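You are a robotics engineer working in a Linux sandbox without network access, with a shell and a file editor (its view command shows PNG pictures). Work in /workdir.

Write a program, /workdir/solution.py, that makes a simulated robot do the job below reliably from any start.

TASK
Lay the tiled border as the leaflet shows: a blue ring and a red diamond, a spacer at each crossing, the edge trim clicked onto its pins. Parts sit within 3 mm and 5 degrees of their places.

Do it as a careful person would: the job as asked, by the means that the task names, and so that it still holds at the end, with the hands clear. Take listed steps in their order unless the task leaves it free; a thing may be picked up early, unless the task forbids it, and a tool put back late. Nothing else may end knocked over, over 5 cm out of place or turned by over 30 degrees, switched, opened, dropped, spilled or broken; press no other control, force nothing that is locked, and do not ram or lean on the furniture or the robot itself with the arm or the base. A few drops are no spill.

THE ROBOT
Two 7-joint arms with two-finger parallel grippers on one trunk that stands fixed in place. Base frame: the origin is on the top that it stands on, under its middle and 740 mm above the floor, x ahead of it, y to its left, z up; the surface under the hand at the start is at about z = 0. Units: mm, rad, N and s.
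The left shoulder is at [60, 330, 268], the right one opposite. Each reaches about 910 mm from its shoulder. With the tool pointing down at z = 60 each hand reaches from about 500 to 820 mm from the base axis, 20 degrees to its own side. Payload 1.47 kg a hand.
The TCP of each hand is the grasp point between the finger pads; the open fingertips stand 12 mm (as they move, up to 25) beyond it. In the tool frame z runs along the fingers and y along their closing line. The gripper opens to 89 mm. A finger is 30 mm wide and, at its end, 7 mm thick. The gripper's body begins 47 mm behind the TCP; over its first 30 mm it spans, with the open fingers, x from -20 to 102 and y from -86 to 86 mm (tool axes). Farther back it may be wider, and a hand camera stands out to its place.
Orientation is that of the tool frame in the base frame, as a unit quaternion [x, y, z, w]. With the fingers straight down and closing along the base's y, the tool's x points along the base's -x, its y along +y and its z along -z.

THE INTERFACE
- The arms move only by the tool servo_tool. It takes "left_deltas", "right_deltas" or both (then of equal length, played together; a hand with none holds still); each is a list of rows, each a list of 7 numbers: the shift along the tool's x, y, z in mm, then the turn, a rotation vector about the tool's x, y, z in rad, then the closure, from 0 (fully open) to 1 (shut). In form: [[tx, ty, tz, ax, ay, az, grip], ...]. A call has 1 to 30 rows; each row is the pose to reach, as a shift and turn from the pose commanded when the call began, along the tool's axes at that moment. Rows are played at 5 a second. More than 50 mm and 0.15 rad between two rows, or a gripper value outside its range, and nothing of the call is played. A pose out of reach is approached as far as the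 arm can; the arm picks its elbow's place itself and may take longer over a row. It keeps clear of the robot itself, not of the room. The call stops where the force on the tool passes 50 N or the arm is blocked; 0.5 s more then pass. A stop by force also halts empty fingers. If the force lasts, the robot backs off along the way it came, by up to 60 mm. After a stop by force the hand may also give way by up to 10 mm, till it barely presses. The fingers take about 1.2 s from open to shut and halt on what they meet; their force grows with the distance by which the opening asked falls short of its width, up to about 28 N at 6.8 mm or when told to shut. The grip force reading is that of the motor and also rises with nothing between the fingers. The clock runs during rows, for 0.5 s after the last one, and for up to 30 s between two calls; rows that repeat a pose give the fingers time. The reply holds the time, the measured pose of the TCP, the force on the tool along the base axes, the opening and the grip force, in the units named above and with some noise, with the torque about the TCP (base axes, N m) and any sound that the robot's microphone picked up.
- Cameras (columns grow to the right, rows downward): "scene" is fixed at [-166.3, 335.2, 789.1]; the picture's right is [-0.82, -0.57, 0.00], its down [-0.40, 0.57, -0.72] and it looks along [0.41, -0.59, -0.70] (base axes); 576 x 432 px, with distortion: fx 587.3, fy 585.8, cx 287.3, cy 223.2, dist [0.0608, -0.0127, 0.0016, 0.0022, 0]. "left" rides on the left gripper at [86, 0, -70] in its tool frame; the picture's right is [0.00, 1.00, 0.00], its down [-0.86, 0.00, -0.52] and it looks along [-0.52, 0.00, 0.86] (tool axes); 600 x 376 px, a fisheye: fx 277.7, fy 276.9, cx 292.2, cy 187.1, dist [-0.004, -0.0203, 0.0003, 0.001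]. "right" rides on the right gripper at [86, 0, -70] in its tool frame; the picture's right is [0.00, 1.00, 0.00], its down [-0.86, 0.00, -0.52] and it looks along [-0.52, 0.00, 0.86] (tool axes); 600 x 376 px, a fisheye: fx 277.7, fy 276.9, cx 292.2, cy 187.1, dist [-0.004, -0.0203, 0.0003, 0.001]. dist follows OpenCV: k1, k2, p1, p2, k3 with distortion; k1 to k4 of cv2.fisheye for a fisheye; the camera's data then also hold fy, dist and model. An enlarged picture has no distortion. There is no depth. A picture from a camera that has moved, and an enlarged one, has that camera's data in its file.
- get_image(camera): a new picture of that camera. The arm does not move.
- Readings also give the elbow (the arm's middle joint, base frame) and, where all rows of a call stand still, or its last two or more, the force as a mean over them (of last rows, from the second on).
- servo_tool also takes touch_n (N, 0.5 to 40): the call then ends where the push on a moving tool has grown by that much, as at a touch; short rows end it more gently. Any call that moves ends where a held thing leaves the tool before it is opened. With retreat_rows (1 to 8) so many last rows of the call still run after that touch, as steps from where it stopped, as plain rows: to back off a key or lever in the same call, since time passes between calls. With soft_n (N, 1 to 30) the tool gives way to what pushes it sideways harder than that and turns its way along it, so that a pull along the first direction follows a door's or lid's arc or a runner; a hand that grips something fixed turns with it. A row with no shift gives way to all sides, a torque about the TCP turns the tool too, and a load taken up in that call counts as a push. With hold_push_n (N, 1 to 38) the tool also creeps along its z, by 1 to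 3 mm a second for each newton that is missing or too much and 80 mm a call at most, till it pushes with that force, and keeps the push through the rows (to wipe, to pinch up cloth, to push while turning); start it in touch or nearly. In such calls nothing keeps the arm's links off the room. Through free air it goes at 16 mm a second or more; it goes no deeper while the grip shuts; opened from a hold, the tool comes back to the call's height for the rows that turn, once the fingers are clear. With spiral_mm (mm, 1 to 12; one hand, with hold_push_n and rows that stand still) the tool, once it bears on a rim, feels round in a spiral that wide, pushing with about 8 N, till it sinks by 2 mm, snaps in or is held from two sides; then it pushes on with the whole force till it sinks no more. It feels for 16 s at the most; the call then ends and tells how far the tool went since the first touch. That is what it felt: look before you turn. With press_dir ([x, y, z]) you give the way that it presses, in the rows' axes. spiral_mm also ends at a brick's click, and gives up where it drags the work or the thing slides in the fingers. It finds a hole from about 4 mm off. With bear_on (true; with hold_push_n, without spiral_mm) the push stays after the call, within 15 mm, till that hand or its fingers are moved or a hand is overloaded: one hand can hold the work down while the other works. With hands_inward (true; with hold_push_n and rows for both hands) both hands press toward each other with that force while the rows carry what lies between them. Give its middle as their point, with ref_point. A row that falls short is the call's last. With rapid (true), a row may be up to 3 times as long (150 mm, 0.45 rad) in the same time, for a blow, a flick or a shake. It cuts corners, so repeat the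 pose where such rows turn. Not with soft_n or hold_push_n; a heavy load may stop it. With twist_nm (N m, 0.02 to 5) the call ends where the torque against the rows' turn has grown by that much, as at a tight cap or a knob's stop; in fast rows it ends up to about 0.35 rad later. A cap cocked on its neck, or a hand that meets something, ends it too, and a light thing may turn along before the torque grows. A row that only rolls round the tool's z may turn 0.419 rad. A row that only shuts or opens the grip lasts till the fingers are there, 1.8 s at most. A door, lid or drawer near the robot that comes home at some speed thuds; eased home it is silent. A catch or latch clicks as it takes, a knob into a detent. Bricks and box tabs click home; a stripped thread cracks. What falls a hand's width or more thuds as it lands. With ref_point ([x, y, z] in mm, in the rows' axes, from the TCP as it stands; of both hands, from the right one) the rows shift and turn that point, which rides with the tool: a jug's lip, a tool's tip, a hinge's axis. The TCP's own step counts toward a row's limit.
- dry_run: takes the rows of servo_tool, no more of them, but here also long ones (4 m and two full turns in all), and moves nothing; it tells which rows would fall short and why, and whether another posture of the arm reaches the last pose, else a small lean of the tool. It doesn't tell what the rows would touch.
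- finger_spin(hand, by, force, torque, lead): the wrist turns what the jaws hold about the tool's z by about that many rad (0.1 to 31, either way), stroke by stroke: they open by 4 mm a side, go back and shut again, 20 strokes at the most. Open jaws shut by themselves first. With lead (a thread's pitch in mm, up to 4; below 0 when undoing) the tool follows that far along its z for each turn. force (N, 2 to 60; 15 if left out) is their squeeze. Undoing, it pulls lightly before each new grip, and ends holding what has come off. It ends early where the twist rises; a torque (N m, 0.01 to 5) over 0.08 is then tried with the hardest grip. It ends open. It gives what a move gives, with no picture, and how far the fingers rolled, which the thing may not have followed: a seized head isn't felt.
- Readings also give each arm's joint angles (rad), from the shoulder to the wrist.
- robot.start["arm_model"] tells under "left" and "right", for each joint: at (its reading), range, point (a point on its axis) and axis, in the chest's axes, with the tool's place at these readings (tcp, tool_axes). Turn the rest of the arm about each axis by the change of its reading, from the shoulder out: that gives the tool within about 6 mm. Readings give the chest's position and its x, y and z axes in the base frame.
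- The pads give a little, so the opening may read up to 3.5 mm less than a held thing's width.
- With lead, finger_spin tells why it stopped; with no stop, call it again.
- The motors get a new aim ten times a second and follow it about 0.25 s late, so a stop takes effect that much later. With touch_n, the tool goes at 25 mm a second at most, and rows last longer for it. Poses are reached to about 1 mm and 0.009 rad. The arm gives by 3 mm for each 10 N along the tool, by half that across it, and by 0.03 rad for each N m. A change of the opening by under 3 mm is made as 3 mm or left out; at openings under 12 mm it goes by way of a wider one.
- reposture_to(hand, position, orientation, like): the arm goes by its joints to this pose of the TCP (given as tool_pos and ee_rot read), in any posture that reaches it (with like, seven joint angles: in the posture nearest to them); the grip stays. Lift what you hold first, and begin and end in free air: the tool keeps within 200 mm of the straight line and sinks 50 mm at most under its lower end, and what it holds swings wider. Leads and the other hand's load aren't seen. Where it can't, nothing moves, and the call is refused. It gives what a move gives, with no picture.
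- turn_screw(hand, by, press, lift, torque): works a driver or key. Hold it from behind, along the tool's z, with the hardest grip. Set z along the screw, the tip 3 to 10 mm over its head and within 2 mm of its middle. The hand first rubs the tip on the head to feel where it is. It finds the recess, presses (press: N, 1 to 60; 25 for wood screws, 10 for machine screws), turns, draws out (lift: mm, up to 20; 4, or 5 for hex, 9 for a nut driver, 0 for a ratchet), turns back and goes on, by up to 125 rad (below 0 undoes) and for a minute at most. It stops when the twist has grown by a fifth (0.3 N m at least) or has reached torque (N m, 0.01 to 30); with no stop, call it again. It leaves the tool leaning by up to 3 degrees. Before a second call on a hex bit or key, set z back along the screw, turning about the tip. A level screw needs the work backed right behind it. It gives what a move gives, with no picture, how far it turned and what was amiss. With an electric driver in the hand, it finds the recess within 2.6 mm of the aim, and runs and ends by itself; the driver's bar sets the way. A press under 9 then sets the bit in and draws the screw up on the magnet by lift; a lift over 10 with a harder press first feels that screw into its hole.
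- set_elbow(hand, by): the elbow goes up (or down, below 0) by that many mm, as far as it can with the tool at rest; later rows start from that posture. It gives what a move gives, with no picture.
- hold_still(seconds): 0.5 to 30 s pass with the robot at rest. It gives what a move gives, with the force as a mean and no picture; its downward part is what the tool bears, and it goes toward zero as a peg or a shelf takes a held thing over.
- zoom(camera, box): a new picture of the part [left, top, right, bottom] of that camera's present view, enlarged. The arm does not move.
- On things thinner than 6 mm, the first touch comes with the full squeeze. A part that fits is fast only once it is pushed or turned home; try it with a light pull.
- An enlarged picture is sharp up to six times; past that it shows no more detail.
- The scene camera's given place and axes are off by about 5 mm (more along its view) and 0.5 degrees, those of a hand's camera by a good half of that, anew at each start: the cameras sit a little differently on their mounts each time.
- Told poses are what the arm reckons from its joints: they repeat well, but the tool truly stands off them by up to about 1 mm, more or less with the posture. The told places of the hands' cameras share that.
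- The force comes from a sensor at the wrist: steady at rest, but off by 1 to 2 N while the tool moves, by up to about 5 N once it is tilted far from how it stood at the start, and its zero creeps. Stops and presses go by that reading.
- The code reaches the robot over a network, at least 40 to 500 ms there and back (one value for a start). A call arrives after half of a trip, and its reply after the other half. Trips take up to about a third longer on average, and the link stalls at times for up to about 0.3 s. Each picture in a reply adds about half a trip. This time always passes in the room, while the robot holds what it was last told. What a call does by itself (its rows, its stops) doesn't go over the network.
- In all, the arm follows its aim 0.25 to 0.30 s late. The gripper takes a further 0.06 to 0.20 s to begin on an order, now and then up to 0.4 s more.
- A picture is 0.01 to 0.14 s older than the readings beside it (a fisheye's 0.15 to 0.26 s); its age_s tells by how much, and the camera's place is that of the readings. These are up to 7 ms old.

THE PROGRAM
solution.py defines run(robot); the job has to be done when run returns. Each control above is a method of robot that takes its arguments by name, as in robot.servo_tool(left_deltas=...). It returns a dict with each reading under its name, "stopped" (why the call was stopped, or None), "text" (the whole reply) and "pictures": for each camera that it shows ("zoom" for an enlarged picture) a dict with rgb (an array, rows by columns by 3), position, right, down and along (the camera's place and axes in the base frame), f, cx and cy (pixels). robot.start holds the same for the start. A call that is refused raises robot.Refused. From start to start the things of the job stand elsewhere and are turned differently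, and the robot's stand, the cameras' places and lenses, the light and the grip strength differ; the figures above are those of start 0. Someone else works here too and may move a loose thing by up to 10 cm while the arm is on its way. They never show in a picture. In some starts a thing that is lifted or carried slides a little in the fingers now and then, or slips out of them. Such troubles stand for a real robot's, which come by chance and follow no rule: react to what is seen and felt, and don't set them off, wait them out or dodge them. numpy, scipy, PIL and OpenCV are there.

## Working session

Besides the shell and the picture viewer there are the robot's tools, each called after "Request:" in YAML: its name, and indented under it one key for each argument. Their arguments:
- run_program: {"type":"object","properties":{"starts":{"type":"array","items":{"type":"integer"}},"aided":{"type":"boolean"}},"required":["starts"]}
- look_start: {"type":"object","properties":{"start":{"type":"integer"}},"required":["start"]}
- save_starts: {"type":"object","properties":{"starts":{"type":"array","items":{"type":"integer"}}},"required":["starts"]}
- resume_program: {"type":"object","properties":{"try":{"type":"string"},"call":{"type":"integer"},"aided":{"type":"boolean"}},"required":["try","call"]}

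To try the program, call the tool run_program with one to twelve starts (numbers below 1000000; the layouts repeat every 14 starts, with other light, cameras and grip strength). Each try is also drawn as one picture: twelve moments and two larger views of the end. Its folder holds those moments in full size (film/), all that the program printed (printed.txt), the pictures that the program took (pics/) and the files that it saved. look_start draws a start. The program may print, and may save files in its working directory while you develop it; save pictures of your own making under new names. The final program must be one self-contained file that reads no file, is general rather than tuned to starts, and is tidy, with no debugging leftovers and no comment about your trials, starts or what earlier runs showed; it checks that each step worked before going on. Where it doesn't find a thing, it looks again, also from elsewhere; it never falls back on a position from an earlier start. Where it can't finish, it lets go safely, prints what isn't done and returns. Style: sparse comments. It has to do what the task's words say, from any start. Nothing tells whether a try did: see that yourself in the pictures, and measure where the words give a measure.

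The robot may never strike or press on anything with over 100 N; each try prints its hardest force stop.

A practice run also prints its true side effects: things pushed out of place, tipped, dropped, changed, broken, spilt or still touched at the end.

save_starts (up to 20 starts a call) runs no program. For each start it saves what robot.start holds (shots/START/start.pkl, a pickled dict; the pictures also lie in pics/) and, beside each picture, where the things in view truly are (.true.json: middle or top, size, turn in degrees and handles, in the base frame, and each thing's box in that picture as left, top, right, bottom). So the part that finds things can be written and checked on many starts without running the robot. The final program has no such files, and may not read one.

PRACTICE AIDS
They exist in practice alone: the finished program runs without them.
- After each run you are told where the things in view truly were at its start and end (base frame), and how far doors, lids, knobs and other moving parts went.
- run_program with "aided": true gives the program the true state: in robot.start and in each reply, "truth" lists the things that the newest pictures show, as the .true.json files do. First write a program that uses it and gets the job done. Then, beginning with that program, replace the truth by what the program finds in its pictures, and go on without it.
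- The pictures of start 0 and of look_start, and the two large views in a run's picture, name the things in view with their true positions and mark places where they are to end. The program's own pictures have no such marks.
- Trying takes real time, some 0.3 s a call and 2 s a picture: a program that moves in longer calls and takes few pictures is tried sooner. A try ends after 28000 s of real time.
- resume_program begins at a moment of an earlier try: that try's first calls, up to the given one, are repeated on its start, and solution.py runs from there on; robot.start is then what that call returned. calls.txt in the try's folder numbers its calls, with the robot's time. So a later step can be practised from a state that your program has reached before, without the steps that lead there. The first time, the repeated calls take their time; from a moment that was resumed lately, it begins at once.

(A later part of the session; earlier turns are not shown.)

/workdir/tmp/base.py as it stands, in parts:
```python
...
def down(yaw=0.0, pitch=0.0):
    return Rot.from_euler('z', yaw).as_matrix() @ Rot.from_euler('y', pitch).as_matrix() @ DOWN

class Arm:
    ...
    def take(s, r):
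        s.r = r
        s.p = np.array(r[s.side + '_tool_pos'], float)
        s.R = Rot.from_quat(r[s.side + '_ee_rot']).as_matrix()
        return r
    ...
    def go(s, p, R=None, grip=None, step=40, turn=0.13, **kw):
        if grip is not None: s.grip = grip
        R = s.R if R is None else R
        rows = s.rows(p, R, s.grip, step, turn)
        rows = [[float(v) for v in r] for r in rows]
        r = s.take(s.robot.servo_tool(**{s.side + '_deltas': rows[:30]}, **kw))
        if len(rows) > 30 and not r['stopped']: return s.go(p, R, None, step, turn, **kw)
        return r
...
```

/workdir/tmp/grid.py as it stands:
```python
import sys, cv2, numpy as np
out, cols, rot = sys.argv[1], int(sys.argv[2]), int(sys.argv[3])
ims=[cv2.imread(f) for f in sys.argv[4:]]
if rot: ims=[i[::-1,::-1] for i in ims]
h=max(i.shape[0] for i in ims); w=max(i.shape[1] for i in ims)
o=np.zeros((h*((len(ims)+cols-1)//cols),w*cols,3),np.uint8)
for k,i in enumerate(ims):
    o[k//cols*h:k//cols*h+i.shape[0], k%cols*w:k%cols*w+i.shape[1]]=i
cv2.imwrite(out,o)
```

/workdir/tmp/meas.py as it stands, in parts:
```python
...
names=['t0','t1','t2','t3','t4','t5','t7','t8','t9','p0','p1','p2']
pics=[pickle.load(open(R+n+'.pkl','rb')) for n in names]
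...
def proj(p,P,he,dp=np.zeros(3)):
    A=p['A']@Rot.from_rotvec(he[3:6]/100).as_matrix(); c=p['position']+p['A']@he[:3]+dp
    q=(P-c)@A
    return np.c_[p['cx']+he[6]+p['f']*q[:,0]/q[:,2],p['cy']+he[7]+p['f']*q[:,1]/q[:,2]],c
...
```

```bash
cd /workdir; cat > tmp/meas2.py <<'E'
import sys; sys.path.insert(0,'tmp')
from meas import *
keys='x y yaw bx0 bx1 by tb ry_in ry_out rx0 rx_in rx_out rz px py pz0 pz1 pr'.split()
x0=np.array([300,-231.5,0,-80,79,129,9,105,113,-47,57,65,17,-53.5,84,9,18,2.2])
def edges(v):
    d=dict(zip(keys,v)); g=type('g',(),d)
    E=[]
    def box(x0,x1,y0,y1,z0,z1,skip=()):
        for nm,a,b,n in (('f',(x0,y0),(x0,y1),(-1,0)),('b',(x1,y0),(x1,y1),(1,0)),('r',(x0,y0),(x1,y0),(0,-1)),('l',(x0,y1),(x1,y1),(0,1))):
            if nm in skip: continue
            E.append(((*a,z1),(*b,z1),None)); E.append(((*a,z0),(*b,z0),(*n,0)))
    box(g.bx0,g.bx1,-g.by,g.by,0,g.tb)
    box(g.rx0,g.rx_in,g.ry_in,g.ry_out,g.tb,g.rz,'b')
    box(g.rx0,g.rx_in,-g.ry_out,-g.ry_in,g.tb,g.rz,'b')
    box(g.rx_in,g.rx_out,-g.ry_in,g.ry_in,g.tb,g.rz,'rl')
    return E
def pts(v):
    P=[];T=[];N=[];I=[]
    for i,(a,b,n) in enumerate(edges(v)):
        a=np.array(a);b=np.array(b);m=NS[i]
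        for t in (np.arange(m)+1)/(m+1):
            P.append(a+(b-a)*t);T.append((b-a)/np.linalg.norm(b-a));N.append(n or (0,0,1));I.append(i)
    Rz=Rot.from_euler('z',v[2]/100).as_matrix()
    return np.array(P)@Rz.T+[v[0],v[1],0],np.array(T)@Rz.T,np.array(N)@Rz.T,np.array(I)
NS=[max(3,int(np.linalg.norm(np.subtract(a,b))/4)) for a,b,n in edges(x0)]
nv=len(x0)
x=np.r_[x0,np.zeros(8),np.zeros(3*len(pics))]
for it,rng in enumerate([8,6,4,3,2,2,2]):
    P,T,N,I=pts(x[:nv]); obs=[]
    for k,p in enumerate(pics):
        he=x[nv:nv+8];dp=x[nv+8+3*k:nv+11+3*k]
        u,c=proj(p,P,he,dp);u2,_=proj(p,P+T,he,dp);t=u2-u;t/=np.linalg.norm(t,axis=1)[:,None];n=np.c_[-t[:,1],t[:,0]]
        vd=c-P;vd/=np.linalg.norm(vd,axis=1)[:,None]
        ok=((vd*N).sum(1)>0.25)&(u.min(1)>15)&(u.max(1)<585)
        sc=max(1,p['f']/np.linalg.norm(c-P.mean(0))/2.5)
        s=np.arange(-rng*sc-1,rng*sc+1.01,0.25)
        prof=0
        for o in (-2,-1,0,1,2):
            U=u[:,None]+s[None,:,None]*n[:,None]+o*t[:,None]
            prof=prof+np.stack([map_coordinates(p['g'][:,:,ch],[U[...,1],U[...,0]],order=1) for ch in range(3)],-1)/5
        gr=np.linalg.norm(prof[:,8:]-prof[:,:-8],axis=-1);j=gr.argmax(1)
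        ok&=(gr.max(1)>8)&(j>0)&(j<gr.shape[1]-1)
        obs.append((ok,u+s[4:-4][j][:,None]*n,n,sc))
    def f(x):
        P=pts(x[:nv])[0];r=[]
        for k,(ok,m,n,sc) in enumerate(obs):
            u,_=proj(pics[k],P[ok],x[nv:nv+8],x[nv+8+3*k:nv+11+3*k]);r.append(((u-m[ok])*n[ok]).sum(1)/sc)
        return np.r_[np.concatenate(r),(x[:nv]-x0)*0.01,x[nv:nv+6]*0.05,x[nv+6:nv+8]*0.5,x[nv+8:]*1.5,(x[3]+80)*10]
    r=least_squares(f,x,loss='soft_l1',f_scale=0.3);x=r.x
    print(it,np.median(abs(r.fun)))
print({k:round(float(v),2) for k,v in zip(keys,x)});print('he',x[nv:nv+8].round(2));print(x[nv+8:].reshape(-1,3).round(2))
pickle.dump((x,nv),open('tmp/meas.pkl','wb'))
P,T,N,I=pts(x[:nv]);res=r.fun;o=0;acc={}
ims=[]
for k,(ok,m,n,sc) in enumerate(obs):
    for i,e in zip(I[ok],res[o:o+ok.sum()]): acc.setdefault(i,[]).append(e)
    o+=ok.sum()
    im=pics[k]['rgb'][:,:,::-1].copy();u,_=proj(pics[k],P[ok],x[nv:nv+8],x[nv+8+3*k:nv+11+3*k])
    for a in u: cv2.circle(im,tuple((a*16).astype(int)),12,(0,0,255),-1,cv2.LINE_AA,4)
    cv2.imwrite(f'tmp/o{k}.png',im)
for i,e in sorted(acc.items()): print(i,len(e),round(np.median(e),2),round(np.median(abs(np.array(e))),2),end=' | ')
E
python3 tmp/meas2.py;  python3 tmp/grid.py tmp/g1.png 3 0 tmp/o0.png tmp/o4.png tmp/o11.png
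```

```text
0 0.22822712640917536
1 0.21890219409224262
2 0.1521911016614279
3 0.16200789182165926
4 0.15785995520268753
5 0.18159689721723507
6 0.23867972407139343
{'x': 299.58, 'y': -231.15, 'yaw': 0.32, 'bx0': -80.0, 'bx1': 80.32, 'by': 130.25, 'tb': 0.17, 'ry_in': 105.61, 'ry_out': 113.3, 'rx0': -46.89, 'rx_in': 57.67, 'rx_out': 65.58, 'rz': 8.32, 'px': -53.5, 'py': 84.0, 'pz0': 9.0, 'pz1': 18.0, 'pr': 2.2}
he [ 0.85 -3.51  5.32  0.3  -0.15 -0.05 -0.24  0.05]
[[ 0.21  0.08 -0.06]
 [ 0.08  0.1  -0.17]
 [ 0.16 -0.29  0.08]
 [-0.04 -0.64 -0.07]
 [-0.08  3.59 -0.78]
 [ 0.11  2.37 -0.24]
 [ 0.08 -0.68  0.21]
 [-0.13  0.02  0.33]
 [-0.15 -0.02  0.  ]
 [ 0.   -0.04 -0.01]
 [-0.24 -0.38  0.11]
 [-0.02  5.88 -1.66]]
0 585 0.0 0.01 | 2 576 0.0 0.01 | 4 347 -0.0 0.01 | 6 351 0.0 0.0 | 7 39 -0.24 0.26 | 8 33 0.0 0.15 | 10 255 -0.0 0.24 | 11 26 -0.25 0.25 | 12 244 -0.0 0.01 | 13 62 -0.17 0.17 | 14 27 -0.25 0.25 | 16 209 -0.01 0.24 | 18 234 -0.0 0.49 | 19 194 0.0 0.25 | 20 453 0.0 0.25 | 21 127 0.0 0.0 | 22 466 -0.0 0.25 | 
```

View /workdir/tmp/g1.png

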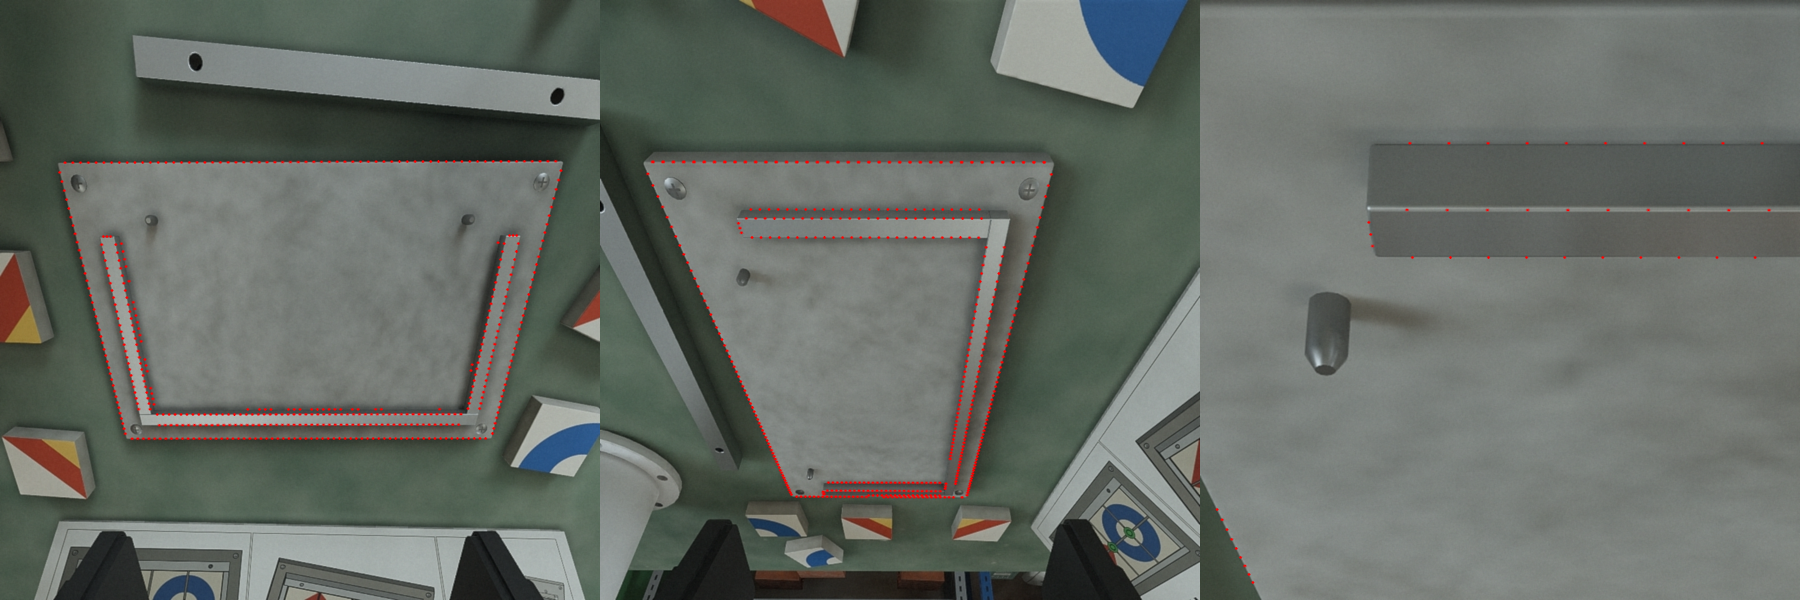

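```bash
cd /workdir; sed -i 's/E.append(((\*a,z1),(\*b,z1),None)); E.append(((\*a,z0),(\*b,z0),(\*n,0)))/E.append(((*a,z1),(*b,z1),None))\n            if z0!=0: E.append(((*a,z0),(*b,z0),(*n,0)))/; s/x0=np.array(\[300,-231.5,0,-80,79,129,9,105,113,-47,57,65,17,/x0=np.array([300,-231.5,0,-80,80,130,9,105.5,113.5,-47,57.5,65.5,17,/; s/enumerate(\[8,6,4,3,2,2,2\])/enumerate([6,4,3,2,2,1.5,1.5,1.5])/' tmp/meas2.py; python3 tmp/meas2.py
cat > tmp/meas3.py <<'E'
import sys; sys.path.insert(0,'tmp')
from meas import *
x,nv=pickle.load(open('tmp/meas.pkl','rb')); he=x[nv:nv+8]; dps=x[nv+8:].reshape(-1,3)
def toB(P): return (P-[x[0],x[1],0])@Rot.from_euler('z',x[2]/100).as_matrix()
def tri(obs):
    f=lambda P: np.concatenate([proj(pics[names.index(n)],P[None],he,dps[names.index(n)])[0][0]-u for n,u in obs])
    r=least_squares(f,[300,-200,10.]); print(toB(r.x).round(2),r.fun.round(1)); return r.x
print()
tri([('p0',(352,130)),('p1',(95.5,285)),('p2',(125.5,370))])
tri([('p0',(350,77)),('p1',(106,240)),('p2',(130,300))])
a=tri([('t0',(195.3,62)),('t2',(84.5,280.5)),('t4',(119,450))]);b=tri([('t0',(557,96)),('t2',(269.5,36.5)),('t5',(20.5,238))]);print(np.linalg.norm(a-b))
E
python3 tmp/meas3.py
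```

```text
0 0.19710793650090044
1 0.14607559485050547
2 0.1511021957739976
3 0.05101330526252082
4 0.1698610210435133
5 0.19124512844213565
6 0.22773836147547455
7 0.19119692076533495
{'x': 300.14, 'y': -230.83, 'yaw': 0.44, 'bx0': -80.0, 'bx1': 79.96, 'by': 129.97, 'tb': 11.08, 'ry_in': 105.37, 'ry_out': 113.05, 'rx0': -46.94, 'rx_in': 57.33, 'rx_out': 65.25, 'rz': 19.24, 'px': -53.5, 'py': 84.0, 'pz0': 9.0, 'pz1': 18.0, 'pr': 2.2}
he [ 0.99  2.41 -3.28  0.31 -0.1  -0.14 -0.37  0.09]
[[ 0.14  0.13 -0.11]
 [ 0.02  0.14 -0.06]
 [-0.02  0.09  0.06]
 [ 0.02  0.04 -0.14]
 [-0.05 -0.08 -0.18]
 [-0.06 -0.23  0.13]
 [ 0.08 -0.01  0.15]
 [ 0.08 -0.07  0.32]
 [-0.23 -0.06 -0.04]
 [ 0.   -0.14 -0.02]
 [-0.14 -0.01  0.02]
 [ 0.1   0.18 -0.01]]
0 593 -0.0 0.01 | 1 585 0.0 0.01 | 2 352 0.0 0.01 | 3 360 0.0 0.01 | 4 33 0.0 0.26 | 6 255 0.0 0.25 | 7 26 -0.01 0.25 | 8 240 -0.0 0.01 | 9 62 -0.09 0.21 | 10 26 -0.24 0.26 | 12 210 -0.01 0.25 | 14 232 -0.01 0.49 | 15 199 0.0 0.25 | 16 454 -0.0 0.25 | 17 193 0.0 0.01 | 18 467 -0.01 0.25 | 
[-54.22  85.1   20.83] [ 2.5 -4.6  4.1  1.6  1.5  3.1]
[-54.22  85.05  11.45] [ 1.5 -4.6  3.8 -1.   1.8  4.8]
[-116.8   -52.6    15.46] [ 0.1 -0.1 -0.2  0.1  0.2 -0.1]
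[-104.38  116.87   15.63] [ 0.  -0.   0.1 -0.3  0.3  0.1]
169.9265321028938
```

```bash
cd /workdir; cat tmp/base.py > solution.py; cat >> solution.py <<'E'
def short(r, side):
    return ' | '.join(l for l in r['text'].split('\n') if not l.startswith(('left_', 'right_', 'chest', 'time')))
def run(robot):
    L, Rr = Arm(robot, 'left'), Arm(robot, 'right')
    L.go([300, 150, 250], down(0.8))
    Rr.go([330, -430, 200], down(0.0)); Rr.go([330, -330, 200], down(1.57)); Rr.go([300, -230, 100], down(1.57))
    def show(tag, r):
        Rr.take(r); print(tag, r['time_s'], r['right_tool_pos'], r['right_ee_rot'], r['right_opening'], r['right_joint angles'])
    for k in range(4): show('zero', robot.servo_tool(right_deltas=[[0, 0, 0, 0, 0, 0, 0.0]]))
    for k in range(4): show('zero3', robot.servo_tool(right_deltas=[[0, 0, 0, 0, 0, 0, 0.0]] * 3))
    for k in range(4): show('grip', robot.servo_tool(right_deltas=[[0, 0, 0, 0, 0, 0, 0.1 * (k + 1)]]))
    for k in range(6): show('tiny', robot.servo_tool(right_deltas=[[0, 0.1, 0, 0, 0, 0, 0.4]]))
    for k in range(5): show('z1', robot.servo_tool(right_deltas=[[0, 0, 1, 0, 0, 0, 0.4]]))
    for k in range(5): show('touch', robot.servo_tool(right_deltas=[[0, 0, 1, 0, 0, 0, 0.4]], touch_n=5))
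    for k in range(4): show('other', robot.servo_tool(left_deltas=[[0, 0, 1, 0, 0, 0, 0.4]]))
    for k in range(4): show('soft', robot.servo_tool(right_deltas=[[0, 0, 1, 0, 0, 0, 0.4]], soft_n=3))
    Rr.go([300, -300, 150], down(1.57))
    def dry(arm, name, p, yaw0, yaws):
        for yaw in yaws:
            R1 = down(np.radians(yaw))
            rows = []
            for P, a in (([p[0], p[1], 150], yaw), (p, yaw)):
                d = arm.R.T @ (np.array(P, float) - arm.p)
                rows.append([*map(float, d), 0, 0, -float(np.radians(a - yaw0)), 0.3])
            try:
                r = robot.dry_run(**{arm.side + '_deltas': rows})
                print(name, yaw, r['text'][:420].replace('\n', ' | '))
            except robot.Refused as e: print(name, yaw, 'REF', e)
    Rr.go([280, -480, 150], down(1.57))
    dry(Rr, 'near', [100, -458, 32], 90, [-53, -8, 37, 82, 127, 172, 217])
    r = robot.dry_run(right_deltas=[[0, 0, 1, 0, 0, 0, 0.4]]); print({k: v for k, v in r.items() if k != 'text'})
    dry(Rr, 'near2', [176, -417, 32], 90, [-16, 29, 74, 119, 164, 209, 254])
    Rr.go([250, -600, 250], down(0.5))
    L.go([280, -100, 150], down(0.8))
    dry(L, 'trim', [160, -284, 30], 45.8, [-98, 82, 262])
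    dry(L, 'trim2', [156, -315, 30], 45.8, [-82, 98, 278])
    dry(L, 'sp', [88, -229, 40], 45.8, [-45, 0, 45, 90, 135, 180, 225, 270])
    dry(L, 'sp2', [75, -66, 40], 45.8, [-45, 0, 45, 90, 135, 180, 225, 270])
E
```

```text
(no output)
```

Request:
run_program:
  starts: [6]

```text
start 6: the program ran to its end; ended at 51 s after 81 calls; force stops 0; side effects: none; picture: runs/005_start6/film.png
truly, at the start (base frame, mm): blue cement tile middle [384.0, -143.0, 8.0], turned -5.0 degrees; blue cement tile middle [404.0, -630.0, 8.0], turned -63.0 degrees; blue cement tile middle [307.0, -14.0, 8.0], turned 78.0 degrees; blue cement tile middle [100.0, -458.0, 8.0], turned -143.0 degrees; red cement tile middle [411.0, -524.0, 8.0], turned 91.0 degrees; red cement tile middle [285.0, -100.0, 8.0], turned -149.0 degrees; red cement tile middle [303.0, -532.0, 8.0], turned -37.0 degrees; red cement tile middle [424.0, -20.0, 8.0], turned -61.0 degrees; green cross spacer middle [219.0, -145.0, 13.0], turned -77.0 degrees; green cross spacer middle [184.0, -79.0, 13.0], turned -66.0 degrees; green cross spacer middle [153.0, -123.0, 13.0], turned -74.0 degrees; front edge trim middle [160.0, -284.0, 8.0], turned -98.0 degrees; red handwheel middle [360.0, 130.0, 11.0], turned -90.0 degrees; chrome cover dome middle [275.0, 90.0, 12.0], turned -90.0 degrees; leaflet middle [552.0, -287.0, 133.0], turned -89.0 degrees; brass bonnet middle [190.0, 105.0, 29.0], turned -90.0 degrees
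truly, at the end (base frame, mm): blue cement tile middle [384.0, -143.0, 8.0], turned -5.0 degrees; blue cement tile middle [404.0, -630.0, 8.0], turned -63.0 degrees; blue cement tile middle [307.0, -14.0, 8.0], turned 78.0 degrees; blue cement tile middle [100.0, -458.0, 8.0], turned -143.0 degrees; red cement tile middle [411.0, -524.0, 8.0], turned 91.0 degrees; red cement tile middle [285.0, -100.0, 8.0], turned -149.0 degrees; red cement tile middle [303.0, -532.0, 8.0], turned -37.0 degrees; red cement tile middle [424.0, -20.0, 8.0], turned -61.0 degrees; green cross spacer middle [219.0, -145.0, 13.0], turned -77.0 degrees; green cross spacer middle [184.0, -79.0, 13.0], turned -66.0 degrees; green cross spacer middle [153.0, -123.0, 13.0], turned -74.0 degrees; front edge trim middle [160.0, -284.0, 8.0], turned -98.0 degrees; chrome cover dome middle [275.0, 90.0, 12.0], turned -90.0 degrees; brass bonnet middle [190.0, 105.0, 29.0], turned -90.0 degrees; red handwheel middle [360.0, 130.0, 11.0], turned -90.0 degrees; blue index button middle [270.0, 175.0, 7.0], turned -90.0 degrees
 reaches the last pose from here)
trim2 278 left hand would fall short: row 1, 2 (row 1: the arm would meet the other arm; short by 110.0 mm and 1.798 rad; no clear posture reaches the last pose from here)
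sp -45 left hand would fall short: row 1, 2 (row 1: the arm would meet the other arm; short by 96.0 mm and 0.663 rad; no clear posture reaches the last pose from here)
sp 0 left hand would fall short: row 1, 2 (row 1: the arm would meet the other arm; short by 89.0 mm and 0.297 rad; no clear posture reaches the last pose from here)
sp 45 left hand would fall short: row 1, 2 (row 1: the arm would meet the other arm; short by 136.0 mm and 0.0 rad; no clear posture reaches the last pose from here)
sp 90 left hand would fall short: row 1, 2 (row 1: the arm would meet the other arm; short by 142.0 mm and 0.471 rad; no clear posture reaches the last pose from here)
sp 135 left hand would fall short: row 1, 2 (row 1: the arm would meet the other arm; short by 122.0 mm and 0.82 rad; no clear posture reaches the last pose from here)
sp 180 left hand would fall short: row 1, 2 (row 1: the arm would meet the other arm; short by 99.0 mm and 0.995 rad; no clear posture reaches the last pose from here)
sp 225 left hand would fall short: row 1, 2 (row 1: the arm would meet the other arm; short by 105.0 mm and 1.431 rad; no clear posture reaches the last pose from here)
sp 270 left hand would fall short: row 1, 2 (row 1: the arm would meet the other arm; short by 103.0 mm and 1.728 rad; no clear posture reaches the last pose from here; it does with the tool turned by [-0.262, 0.0, 0.0] rad about the base axes)
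sp2 -45 left hand would fall short: row 2 (row 2: the arm would meet the robot's body; short by 84.0 mm and 0.0 rad; no clear posture reaches the last pose from here; it does with the tool turned by [0.0, 0.262, 0.0] rad about the base axes)
sp2 0 every row is in reach
sp2 45 left hand would fall short: row 2 (row 2: the arm would meet the robot's body; short by 21.0 mm and 0.0 rad; no clear posture reaches the last pose from here; it does with the tool turned by [0.367, 0.367, 0.0] rad about the base axes)
sp2 90 every row is in reach
sp2 135 every row is in reach
sp2 180 every row is in reach
sp2 225 left hand would fall short: row 2 (row 2: the arm would meet the robot's body; short by 21.0 mm and 0.0 rad; no clear posture reaches the last pose from here; it does with the tool turned by [0.367, 0.367, 0.0] rad about the base axes)
sp2 270 every row is in reach
```

```bash
cd /workdir; cat runs/005_start6/printed.txt | cut -c1-450
```

```text
zero 8.8 [300.9, -229.9, 100.9] [-0.706, 0.708, 0.001, 0.002] 88.8 [-0.143, -0.628, 0.62, 2.915, 0.49, 0.82, 1.606]
zero 9.6 [300.9, -229.9, 101.0] [-0.706, 0.708, 0.001, 0.002] 88.8 [-0.143, -0.628, 0.62, 2.913, 0.49, 0.82, 1.606]
zero 10.4 [300.9, -229.9, 101.0] [-0.706, 0.708, 0.001, 0.002] 88.8 [-0.143, -0.628, 0.62, 2.913, 0.49, 0.82, 1.606]
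zero 11.2 [300.9, -229.9, 101.0] [-0.706, 0.708, 0.001, 0.002] 88.8 [-0.143, -0.628, 0.62, 2.913, 0.49, 0.82, 1.606]
zero3 12.4 [300.9, -229.9, 101.0] [-0.706, 0.708, 0.001, 0.002] 88.8 [-0.143, -0.628, 0.62, 2.913, 0.49, 0.82, 1.606]
zero3 13.6 [300.9, -229.9, 101.0] [-0.706, 0.708, 0.001, 0.002] 88.8 [-0.143, -0.628, 0.62, 2.913, 0.49, 0.82, 1.606]
zero3 14.8 [300.9, -229.9, 101.0] [-0.706, 0.708, 0.001, 0.002] 88.8 [-0.143, -0.628, 0.62, 2.913, 0.49, 0.82, 1.606]
zero3 16.0 [300.9, -229.9, 101.0] [-0.706, 0.708, 0.001, 0.002] 88.8 [-0.143, -0.628, 0.62, 2.913, 0.49, 0.82, 1.606]
grip 17.0 [300.9, -229.9, 100.9] [-0.706, 0.708, 0.001, 0.002] 79.9 [-0.143, -0.628, 0.62, 2.913, 0.49, 0.82, 1.606]
grip 18.0 [300.9, -229.9, 100.8] [-0.706, 0.708, 0.001, 0.002] 71.0 [-0.143, -0.628, 0.62, 2.915, 0.49, 0.82, 1.606]
grip 19.2 [300.9, -229.9, 100.8] [-0.706, 0.708, 0.001, 0.002] 62.0 [-0.143, -0.628, 0.62, 2.915, 0.49, 0.82, 1.606]
grip 20.4 [300.9, -229.9, 100.8] [-0.706, 0.708, 0.001, 0.002] 52.8 [-0.143, -0.628, 0.62, 2.915, 0.49, 0.82, 1.606]
tiny 21.3 [300.9, -229.9, 100.8] [-0.706, 0.708, 0.001, 0.002] 52.8 [-0.143, -0.628, 0.62, 2.915, 0.49, 0.82, 1.606]
tiny 22.1 [300.9, -229.9, 100.8] [-0.706, 0.708, 0.001, 0.002] 52.8 [-0.143, -0.628, 0.62, 2.915, 0.49, 0.82, 1.606]
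tiny 22.9 [300.9, -229.9, 100.8] [-0.706, 0.708, 0.001, 0.002] 52.8 [-0.143, -0.628, 0.62, 2.915, 0.49, 0.82, 1.606]
tiny 23.7 [300.9, -229.9, 100.8] [-0.706, 0.708, 0.001, 0.002] 52.8 [-0.143, -0.628, 0.62, 2.915, 0.49, 0.82, 1.606]
tiny 24.5 [300.9, -229.9, 100.8] [-0.706, 0.708, 0.001, 0.002] 52.8 [-0.143, -0.628, 0.62, 2.915, 0.49, 0.82, 1.606]
tiny 25.3 [300.9, -229.9, 100.8] [-0.706, 0.708, 0.001, 0.002] 52.8 [-0.143, -0.628, 0.62, 2.915, 0.49, 0.82, 1.606]
z1 26.1 [300.9, -229.9, 99.7] [-0.706, 0.708, 0.001, 0.002] 52.8 [-0.145, -0.623, 0.621, 2.915, 0.492, 0.815, 1.606]
z1 26.9 [301.1, -229.8, 98.4] [-0.706, 0.708, 0.001, 0.002] 52.8 [-0.145, -0.62, 0.623, 2.916, 0.492, 0.81, 1.606]
z1 27.7 [300.7, -229.8, 97.5] [-0.706, 0.708, 0.001, 0.002] 52.8 [-0.145, -0.616, 0.625, 2.918, 0.494, 0.805, 1.606]
z1 28.5 [300.8, -229.9, 96.4] [-0.706, 0.708, 0.001, 0.002] 52.8 [-0.145, -0.613, 0.627, 2.92, 0.496, 0.799, 1.606]
z1 29.3 [300.8, -229.9, 96.5] [-0.706, 0.708, 0.001, 0.002] 52.8 [-0.145, -0.613, 0.627, 2.92, 0.496, 0.799, 1.606]
touch 30.1 [300.9, -229.7, 95.4] [-0.706, 0.708, 0.001, 0.002] 52.8 [-0.145, -0.609, 0.628, 2.922, 0.496, 0.794, 1.606]
touch 30.9 [300.7, -229.9, 94.2] [-0.706, 0.708, 0.001, 0.002] 52.8 [-0.145, -0.604, 0.63, 2.923, 0.497, 0.789, 1.606]
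touch 31.7 [300.6, -229.9, 93.0] [-0.706, 0.708, 0.001, 0.002] 52.8 [-0.145, -0.6, 0.632, 2.923, 0.497, 0.784, 1.606]
touch 32.5 [300.8, -229.9, 92.2] [-0.706, 0.708, 0.001, 0.002] 52.8 [-0.145, -0.597, 0.634, 2.925, 0.499, 0.778, 1.606]
touch 33.3 [300.7, -230.0, 90.9] [-0.706, 0.708, 0.001, 0.002] 52.8 [-0.145, -0.593, 0.635, 2.927, 0.501, 0.773, 1.606]
other 34.7 [300.7, -230.0, 91.0] [-0.706, 0.708, 0.001, 0.002] 52.8 [-0.145, -0.593, 0.635, 2.927, 0.501, 0.773, 1.606]
other 35.5 [300.8, -230.0, 91.0] [-0.706, 0.708, 0.001, 0.002] 52.8 [-0.145, -0.593, 0.635, 2.927, 0.501, 0.773, 1.606]
other 36.3 [300.8, -230.0, 91.0] [-0.706, 0.708, 0.001, 0.002] 52.8 [-0.145, -0.593, 0.635, 2.927, 0.501, 0.773, 1.606]
other 37.1 [300.8, -230.0, 91.0] [-0.706, 0.708, 0.001, 0.002] 52.8 [-0.145, -0.593, 0.635, 2.927, 0.501, 0.773, 1.606]
soft 37.9 [300.7, -230.0, 90.0] [-0.706, 0.708, 0.001, 0.002] 52.8 [-0.147, -0.588, 0.637, 2.929, 0.501, 0.768, 1.606]
soft 38.7 [300.4, -230.2, 89.0] [-0.706, 0.708, 0.001, 0.002] 52.8 [-0.147, -0.585, 0.639, 2.93, 0.503, 0.763, 1.606]
soft 39.5 [300.5, -230.2, 87.8] [-0.706, 0.708, 0.001, 0.002] 52.8 [-0.147, -0.581, 0.641, 2.93, 0.503, 0.756, 1.604]
soft 40.3 [300.6, -230.0, 86.8] [-0.706, 0.708, 0.001, 0.002] 52.8 [-0.147, -0.576, 0.642, 2.932, 0.504, 0.75, 1.604]
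near -53 right hand would fall short: row 1, 2 (row 1: the arm would meet the robot's body; short by 21.0 mm and 0.279 rad; no clear posture reaches the last pose from here; it does with the tool turned by [0.262, -0.035, 0.0] rad about the base axes)
near -8 right hand would fall short: row 1, 2 (row 1: the arm would meet the robot's body; short by 5.0 mm and 0.052 rad; no clear posture reaches the last pose from here; it does with the tool turned by [0.209, 0.157, 0.0] rad about the base axes)
near 37 right hand would fall short: row 1, 2 (row 1: the arm would meet the robot's body; short by 8.0 mm and 0.035 rad; no clear posture reaches the last pose from here; it does with the tool turned by [0.209, 0.157, 0.0] rad about the base axes)
near 82 right hand would fall short: row 2 (row 2: joint 2, 4 at its end (1 is at the shoulder); short by 70.0 mm and 0.0 rad; another posture of the arm reaches the last pose)
near 127 right hand would fall short: row 2 (row 2: joint 2, 4 at its end (1 is at the shoulder); short by 70.0 mm and 0.0 rad; another posture of the arm reaches the last pose)
near 172 right hand would fall short: row 2 (row 2: the arm would meet the robot's body; short by 117.0 mm and 0.017 rad; no clear posture reaches the last pose from here; it does with the tool turned by [0.262, -0.035, 0.0] rad about the base axes)
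near 217 right hand would fall short: row 1, 2 (row 1: the arm would meet the robot's body; short by 24.0 mm and 0.279 rad; no clear posture reaches the last pose from here; it does with the tool turned by [0.209, 0.157, 0.0] rad about the base axes)
{'stopped': None, 'every row is in reach': '', 'pictures': {}}
near2 -16 right hand would fall short: row 1, 2 (row 1: the arm would meet the robot's body; short by 9.0 mm and 0.122 rad; no clear posture reaches the last pose from here; it does with the tool turned by [0.227, 0.122, 0.0] rad about the base axes)
near2 29 right hand would fall short: row 2 (row 2: the arm would meet the robot's body; short by 74.0 mm and 0.0 rad; no clear posture reaches the last pose from here; it does with the tool turned by [-0.122, 0.227, 0.0] rad about the base axes)
near2 74 right hand would fall short: row 2 (row 2: the arm would meet the robot's body; short by 75.0 mm and 0.0 rad; no clear posture reaches the last pose from here; it does with the tool turned by [0.07, 0.244, 0.0] rad about the base axes)
near2 119 right hand would fall short: row 2 (row 2: joint 2, 4 at its end (1 is at the shoulder); short by 59.0 mm and 0.0 rad; another posture of the arm reaches the last pose)
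near2 164 right hand would fall short: row 2 (row 2: joint 2, 4 at its end (1 is at the shoulder); short by 59.0 mm and 0.0 rad; another posture of the arm reaches the last pose)
near2 209 right hand would fall short: row 2 (row 2: the arm would meet the robot's body; short by 74.0 mm and 0.0 rad; no clear posture reaches the last pose from here; it does with the tool turned by [0.227, 0.122, 0.0] rad about the base axes)
near2 254 right hand would fall short: row 2 (row 2: the arm would meet the robot's body; short by 74.0 mm and 0.0 rad; no clear posture reaches the last pose from here; it does with the tool turned by [0.07, 0.244, 0.0] rad about the base axes)
trim -98 left hand would fall short: row 1, 2 (row 1: the arm would meet the other arm; short by 96.0 mm and 1.1 rad; no clear posture reaches the last pose from here)
trim 82 left hand would fall short: row 1, 2 (row 1: the arm would meet the other arm; short by 135.0 mm and 0.384 rad; no clear posture reaches the last pose from here)
trim 262 left hand would fall short: row 1, 2 (row 1: the arm would meet the other arm; short by 84.0 mm and 1.449 rad; no clear posture reaches the last pose from here)
trim2 -82 left hand would fall short: row 1, 2 (row 1: the arm would meet the other arm; short by 111.0 mm and 0.995 rad; no clear posture reaches the last pose from here)
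trim2 98 left hand would fall short: row 1, 2 (row 1: the arm would meet the other arm; short by 139.0 mm and 0.506 rad; no clear posture reaches the last pose from here)
trim2 278 left hand would fall short: row 1, 2 (row 1: the arm would meet the other arm; short by 110.0 mm and 1.798 rad; no clear posture reaches the last pose from here)
sp -45 left hand would fall short: row 1, 2 (row 1: the arm would meet the other arm; short by 96.0 mm and 0.663 rad; no clear posture reaches the last pose from here)
sp 0 left hand would fall short: row 1, 2 (row 1: the arm would meet the other arm; short by 89.0 mm and 0.297 rad; no clear posture reaches the last pose from here)
sp 45 left hand would fall short: row 1, 2 (row 1: the arm would meet the other arm; short by 136.0 mm and 0.0 rad; no clear posture reaches the last pose from here)
sp 90 left hand would fall short: row 1, 2 (row 1: the arm would meet the other arm; short by 142.0 mm and 0.471 rad; no clear posture reaches the last pose from here)
sp 135 left hand would fall short: row 1, 2 (row 1: the arm would meet the other arm; short by 122.0 mm and 0.82 rad; no clear posture reaches the last pose from here)
sp 180 left hand would fall short: row 1, 2 (row 1: the arm would meet the other arm; short by 99.0 mm and 0.995 rad; no clear posture reaches the last pose from here)
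sp 225 left hand would fall short: row 1, 2 (row 1: the arm would meet the other arm; short by 105.0 mm and 1.431 rad; no clear posture reaches the last pose from here)
sp 270 left hand would fall short: row 1, 2 (row 1: the arm would meet the other arm; short by 103.0 mm and 1.728 rad; no clear posture reaches the last pose from here; it does with the tool turned by [-0.262, 0.0, 0.0] rad about the base axes)
sp2 -45 left hand would fall short: row 2 (row 2: the arm would meet the robot's body; short by 84.0 mm and 0.0 rad; no clear posture reaches the last pose from here; it does with the tool turned by [0.0, 0.262, 0.0] rad about the base axes)
sp2 0 every row is in reach
sp2 45 left hand would fall short: row 2 (row 2: the arm would meet the robot's body; short by 21.0 mm and 0.0 rad; no clear posture reaches the last pose from here; it does with the tool turned by [0.367, 0.367, 0.0] rad about the base axes)
sp2 90 every row is in reach
sp2 135 every row is in reach
sp2 180 every row is in reach
sp2 225 left hand would fall short: row 2 (row 2: the arm would meet the robot's body; short by 21.0 mm and 0.0 rad; no clear posture reaches the last pose from here; it does with the tool turned by [0.367, 0.367, 0.0] rad about the base axes)
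sp2 270 every row is in reach
```

```bash
cd /workdir; cat > tmp/base2.py <<'E'
import numpy as np, cv2, json, pickle
from scipy.spatial.transform import Rotation as Rot
DOWN = np.diag([-1.0, 1.0, -1.0])
D = np.radians
def frame(q):
    return Rot.from_rotvec([0, 0, q[3]]).as_matrix() @ Rot.from_rotvec([q[4], q[5], 0]).as_matrix() @ DOWN
def pose(x, y, z, yaw, rx=0.0, ry=0.0):
    return np.array([x, y, z, yaw, rx, ry], float)
def unframe(p, R, near):
    M = R @ DOWN
    yaw = np.arctan2(M[1, 0] - M[0, 1], M[0, 0] + M[1, 1])
    yaw += 2 * np.pi * round((near - yaw) / (2 * np.pi))
    t = Rot.from_matrix(Rot.from_rotvec([0, 0, -yaw]).as_matrix() @ M).as_rotvec()
    return pose(*p, yaw, t[0], t[1])
class Arm:
    def __init__(s, robot, side):
        s.robot, s.side, s.grip = robot, side, 0.0
        s.cmd = pose(0, 0, 0, 0)
        s.take(robot.start)
    def take(s, r):
        s.r = r
        s.q = unframe(r[s.side + '_tool_pos'], Rot.from_quat(r[s.side + '_ee_rot']).as_matrix(), s.cmd[3])
        s.p, s.R = s.q[:3], frame(s.q)
        if np.abs(s.q - s.cmd)[:3].max() > 1.5 or np.abs(s.q - s.cmd)[3:].max() > 0.015: s.cmd = s.q.copy()
        return r
    def rows(s, path, start=None):
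        start = s.cmd if start is None else start
        R0 = frame(start)
        return [[*map(float, R0.T @ (q[:3] - start[:3])), *map(float, Rot.from_matrix(R0.T @ frame(q)).as_rotvec()), float(s.grip)] for q in path]
    def dense(s, way, step, turn):
        a, out = s.cmd, []
        for b in way:
            n = int(max(1, np.ceil(np.linalg.norm((b - a)[:3]) / step), np.ceil(np.linalg.norm((b - a)[3:]) / turn)))
            out += [a + (b - a) * k / n for k in range(1, n + 1)]; a = b
        return out
    def go(s, *way, grip=None, step=40, turn=0.14, settle=2, **kw):
        if grip is not None: s.grip = grip
        path = s.dense(way, step, turn); path += [path[-1]] * settle
        for k in range(0, len(path), 21):
            part = path[k:k + 21]
            rows = s.rows(part); s.cmd = part[-1].copy()
            r = s.take(s.robot.servo_tool(**{s.side + '_deltas': rows}, **kw))
            if r['stopped'] or 'out of reach' in r['text']: print('STOP', short(r)); break
        return r
    def dry(s, *way):
        return s.robot.dry_run(**{s.side + '_deltas': s.rows(s.dense(way, 400, 1.0))})['text']
    def info(s):
        return f"{s.side} {np.round(s.p,1)} yaw {np.degrees(s.q[3]):.1f} j {s.r[s.side + '_joint angles']} elbow {s.r[s.side + '_elbow']}"
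def short(r):
    return ' | '.join(l for l in r['text'].split('\n') if not l.startswith(('left_', 'right_', 'chest', 'time')))
def save(name, pic):
    cv2.imwrite(name + '.png', pic['rgb'][:, :, ::-1])
    pickle.dump(pic, open(name + '.pkl', 'wb'))
E
cat tmp/base2.py > solution.py; cat >> solution.py <<'E'
def run(robot):
    L, R = Arm(robot, 'left'), Arm(robot, 'right')
    L.go(pose(300, -40, 330, 0), pose(300, 200, 330, D(60))); print(L.info())
    R.go(pose(300, -450, 330, D(40)), pose(320, -260, 120, D(90))); print(R.info())
    for d in (0.2, 0.3, 0.5, 0.8):
        out = []
        for k in range(8):
            a = R.q.copy(); R.go(R.cmd + pose(d, 0, 0, 0), settle=1); out.append(np.round(R.q - a, 1)[:3].tolist())
        print('x', d, out)
    out = []
    for k in range(8):
        a = R.q.copy(); R.go(R.cmd + pose(0, 0, 1.5, 0), R.cmd + pose(0.3, 0, 0, 0), settle=1); out.append(np.round(R.q - a, 1)[:3].tolist())
    print('detour', out)
    for d in (2, 4, 10):
        out = []
        for k in range(6):
            a = R.q.copy(); R.go(R.cmd + pose(0, 0, -d if k % 2 else d, 0), settle=1); out.append(np.r_[np.round(R.q - a, 1)[:3], np.round(np.degrees(R.q - a)[3:], 1)].tolist())
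        print('z', d, out)
    for d in (0.15, 0.3, 0.6):
        out = []
        for k in range(6):
            a = R.q.copy(); R.go(R.cmd + pose(0, 0, 0, D(d)), settle=1); out.append(np.r_[np.round(R.q - a, 1)[:3], np.round(np.degrees(R.q - a)[3:], 1)].tolist())
        print('yaw', d, out)
    def code(t):
        return 'ok' if 'every row' in t else ('B' if 'body' in t else 'A' if 'other arm' in t else 'J') + t.split('short by ')[1].split('.')[0]
    R.go(pose(340, -330, 120, D(180)), grip=0.3); print(R.info())
    for rad in (150, 165, 180, 200, 220):
        print('r', rad, [(y, code(R.dry(pose(340, -330, 120, D(y)), pose(60 + rad, -330, 100, D(y)), pose(60 + rad, -330, 32, D(y))))) for y in (15, 45, 90, 135, 180, 225, 270, 315, 345)])
    for rad in (120, 135, 150):
      for t in (0.2, 0.35, 0.5):
        print('r', rad, 'tilt', t, [(y, code(R.dry(pose(340, -330, 120, D(y)), pose(60 + rad, -330, 80, D(y), 0, t * np.sign(np.cos(D(y)))), pose(60 + rad, -330, 32, D(y), 0, t * np.sign(np.cos(D(y))))))) for y in (15, 45, 135, 180, 225, 315, 345)])
    R.go(pose(330, -500, 250, D(120)), pose(150, -680, 300, D(80))); print(R.info())
    L.go(pose(300, -100, 150, D(90)), grip=0.6); print(L.info())
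    for park in (pose(150, -680, 300, D(80)), pose(-60, -680, 300, D(40)), pose(-220, -560, 300, D(0))):
        R.go(park); print(R.info())
        for p in ([160, -284], [156, -315], [156, -235], [88, -229], [88, -200], [250, -320]):
            print(p, [(y, code(L.dry(pose(300, -100, 150, D(y)), pose(*p, 80, D(y)), pose(*p, 36, D(y))))) for y in (-45, 0, 90, 180, 225, 262)], 'tilt', [(y, t, code(L.dry(pose(300, -100, 150, D(y)), pose(*p, 80, D(y), 0, t), pose(*p, 36, D(y), 0, t)))) for y, t in ((90, 0.3), (255, -0.3))])
        save('park%d' % abs(park[0]), robot.get_image(camera='scene')['pictures']['scene'])
E
```

```text
(no output)
```

Request:
run_program:
  starts: [0]

```text
start 0: the program ran to its end; ended at 160 s after 339 calls; force stops 0; side effects: none; picture: runs/006_start0/film.png
truly, at the start (base frame, mm): blue cement tile middle [381.0, -54.0, 8.0], turned -10.0 degrees; blue cement tile middle [215.0, -500.0, 8.0], turned -68.0 degrees; blue cement tile middle [271.0, 63.0, 8.0], turned 74.0 degrees; blue cement tile middle [194.0, -414.0, 8.0], turned -179.0 degrees; red cement tile middle [402.0, -422.0, 8.0], turned 85.0 degrees; red cement tile middle [289.0, -38.0, 8.0], turned 157.0 degrees; red cement tile middle [285.0, -420.0, 8.0], turned -2.0 degrees; red cement tile middle [383.0, 71.0, 8.0], turned -107.0 degrees; green cross spacer middle [143.0, -113.0, 13.0], turned -90.0 degrees; green cross spacer middle [117.0, -57.0, 13.0], turned -96.0 degrees; green cross spacer middle [215.0, -47.0, 13.0], turned -63.0 degrees; front edge trim middle [189.0, -198.0, 8.0], turned -94.0 degrees; leaflet middle [562.0, -228.0, 133.0], turned -92.0 degrees; chrome cover dome middle [275.0, 190.0, 12.0], turned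 -90.0 degrees; red handwheel middle [360.0, 230.0, 11.0], turned -90.0 degrees; brass bonnet middle [190.0, 205.0, 29.0], turned -90.0 degrees
truly, at the end (base frame, mm): blue cement tile middle [381.0, -54.0, 8.0], turned -10.0 degrees; blue cement tile middle [215.0, -500.0, 8.0], turned -68.0 degrees; blue cement tile middle [271.0, 63.0, 8.0], turned 74.0 degrees; blue cement tile middle [194.0, -414.0, 8.0], turned -179.0 degrees; red cement tile middle [402.0, -422.0, 8.0], turned 85.0 degrees; red cement tile middle [289.0, -38.0, 8.0], turned 157.0 degrees; red cement tile middle [285.0, -420.0, 8.0], turned -2.0 degrees; red cement tile middle [383.0, 71.0, 8.0], turned -107.0 degrees; green cross spacer middle [143.0, -113.0, 13.0], turned -90.0 degrees; green cross spacer middle [117.0, -57.0, 13.0], turned -96.0 degrees; green cross spacer middle [215.0, -47.0, 13.0], turned -63.0 degrees; front edge trim middle [189.0, -198.0, 8.0], turned -94.0 degrees; leaflet middle [562.0, -228.0, 133.0], turned -92.0 degrees; chrome cover dome middle [275.0, 190.0, 12.0], turned -90.0 degrees; brass bonnet middle [190.0, 205.0, 29.0], turned -90.0 degrees; red handwheel middle [360.0, 230.0, 11.0], turned -90.0 degrees
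A105'), (225, 'A105'), (262, 'A105')] tilt [(90, 0.3, 'A74'), (255, -0.3, 'A74')]
[156, -235] [(-45, 'A47'), (0, 'A47'), (90, 'A47'), (180, 'A47'), (225, 'A47'), (262, 'A47')] tilt [(90, 0.3, 'ok'), (255, -0.3, 'ok')]
[88, -229] [(-45, 'A93'), (0, 'A93'), (90, 'A93'), (180, 'A93'), (225, 'A94'), (262, 'A94')] tilt [(90, 0.3, 'A40'), (255, -0.3, 'ok')]
[88, -200] [(-45, 'A70'), (0, 'A70'), (90, 'A70'), (180, 'A70'), (225, 'A70'), (262, 'A70')] tilt [(90, 0.3, 'A20'), (255, -0.3, 'ok')]
[250, -320] [(-45, 'ok'), (0, 'ok'), (90, 'ok'), (180, 'ok'), (225, 'ok'), (262, 'ok')] tilt [(90, 0.3, 'ok'), (255, -0.3, 'ok')]
right [ -60.6 -680.3  299.9] yaw 40.1 j [-1.422, -0.408, -0.4, 2.201, -0.161, 1.318, 0.689] elbow [29.0, -261.9, 556.2]
[160, -284] [(-45, 'A80'), (0, 'A80'), (90, 'A80'), (180, 'A79'), (225, 'A79'), (262, 'A79')] tilt [(90, 0.3, 'A29'), (255, -0.3, 'A15')]
[156, -315] [(-45, 'A102'), (0, 'A101'), (90, 'A101'), (180, 'A101'), (225, 'A101'), (262, 'A101')] tilt [(90, 0.3, 'A67'), (255, -0.3, 'A53')]
[156, -235] [(-45, 'A50'), (0, 'A51'), (90, 'A51'), (180, 'A51'), (225, 'A51'), (262, 'A51')] tilt [(90, 0.3, 'ok'), (255, -0.3, 'ok')]
[88, -229] [(-45, 'A94'), (0, 'A94'), (90, 'A93'), (180, 'A93'), (225, 'A93'), (262, 'A93')] tilt [(90, 0.3, 'A43'), (255, -0.3, 'ok')]
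[88, -200] [(-45, 'A64'), (0, 'A64'), (90, 'A64'), (180, 'A63'), (225, 'A63'), (262, 'A64')] tilt [(90, 0.3, 'A23'), (255, -0.3, 'ok')]
[250, -320] [(-45, 'ok'), (0, 'ok'), (90, 'ok'), (180, 'ok'), (225, 'ok'), (262, 'ok')] tilt [(90, 0.3, 'ok'), (255, -0.3, 'ok')]
right [-220.8 -560.4  300.1] yaw -0.1 j [-1.74, -0.485, -0.578, 2.21, -0.264, 1.356, 0.939] elbow [48.0, -228.8, 548.1]
[160, -284] [(-45, 'A88'), (0, 'A88'), (90, 'A88'), (180, 'A88'), (225, 'A88'), (262, 'A88')] tilt [(90, 0.3, 'A30'), (255, -0.3, 'A18')]
[156, -315] [(-45, 'A113'), (0, 'A113'), (90, 'A113'), (180, 'A113'), (225, 'A113'), (262, 'A113')] tilt [(90, 0.3, 'A70'), (255, -0.3, 'A60')]
[156, -235] [(-45, 'A52'), (0, 'A51'), (90, 'A51'), (180, 'A52'), (225, 'A52'), (262, 'A52')] tilt [(90, 0.3, 'ok'), (255, -0.3, 'ok')]
[88, -229] [(-45, 'A86'), (0, 'A86'), (90, 'A86'), (180, 'A86'), (225, 'A86'), (262, 'A86')] tilt [(90, 0.3, 'A46'), (255, -0.3, 'ok')]
[88, -200] [(-45, 'A43'), (0, 'A44'), (90, 'A46'), (180, 'A46'), (225, 'A46'), (262, 'A46')] tilt [(90, 0.3, 'A24'), (255, -0.3, 'ok')]
[250, -320] [(-45, 'ok'), (0, 'ok'), (90, 'ok'), (180, 'ok'), (225, 'ok'), (262, 'ok')] tilt [(90, 0.3, 'ok'), (255, -0.3, 'ok')]
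```

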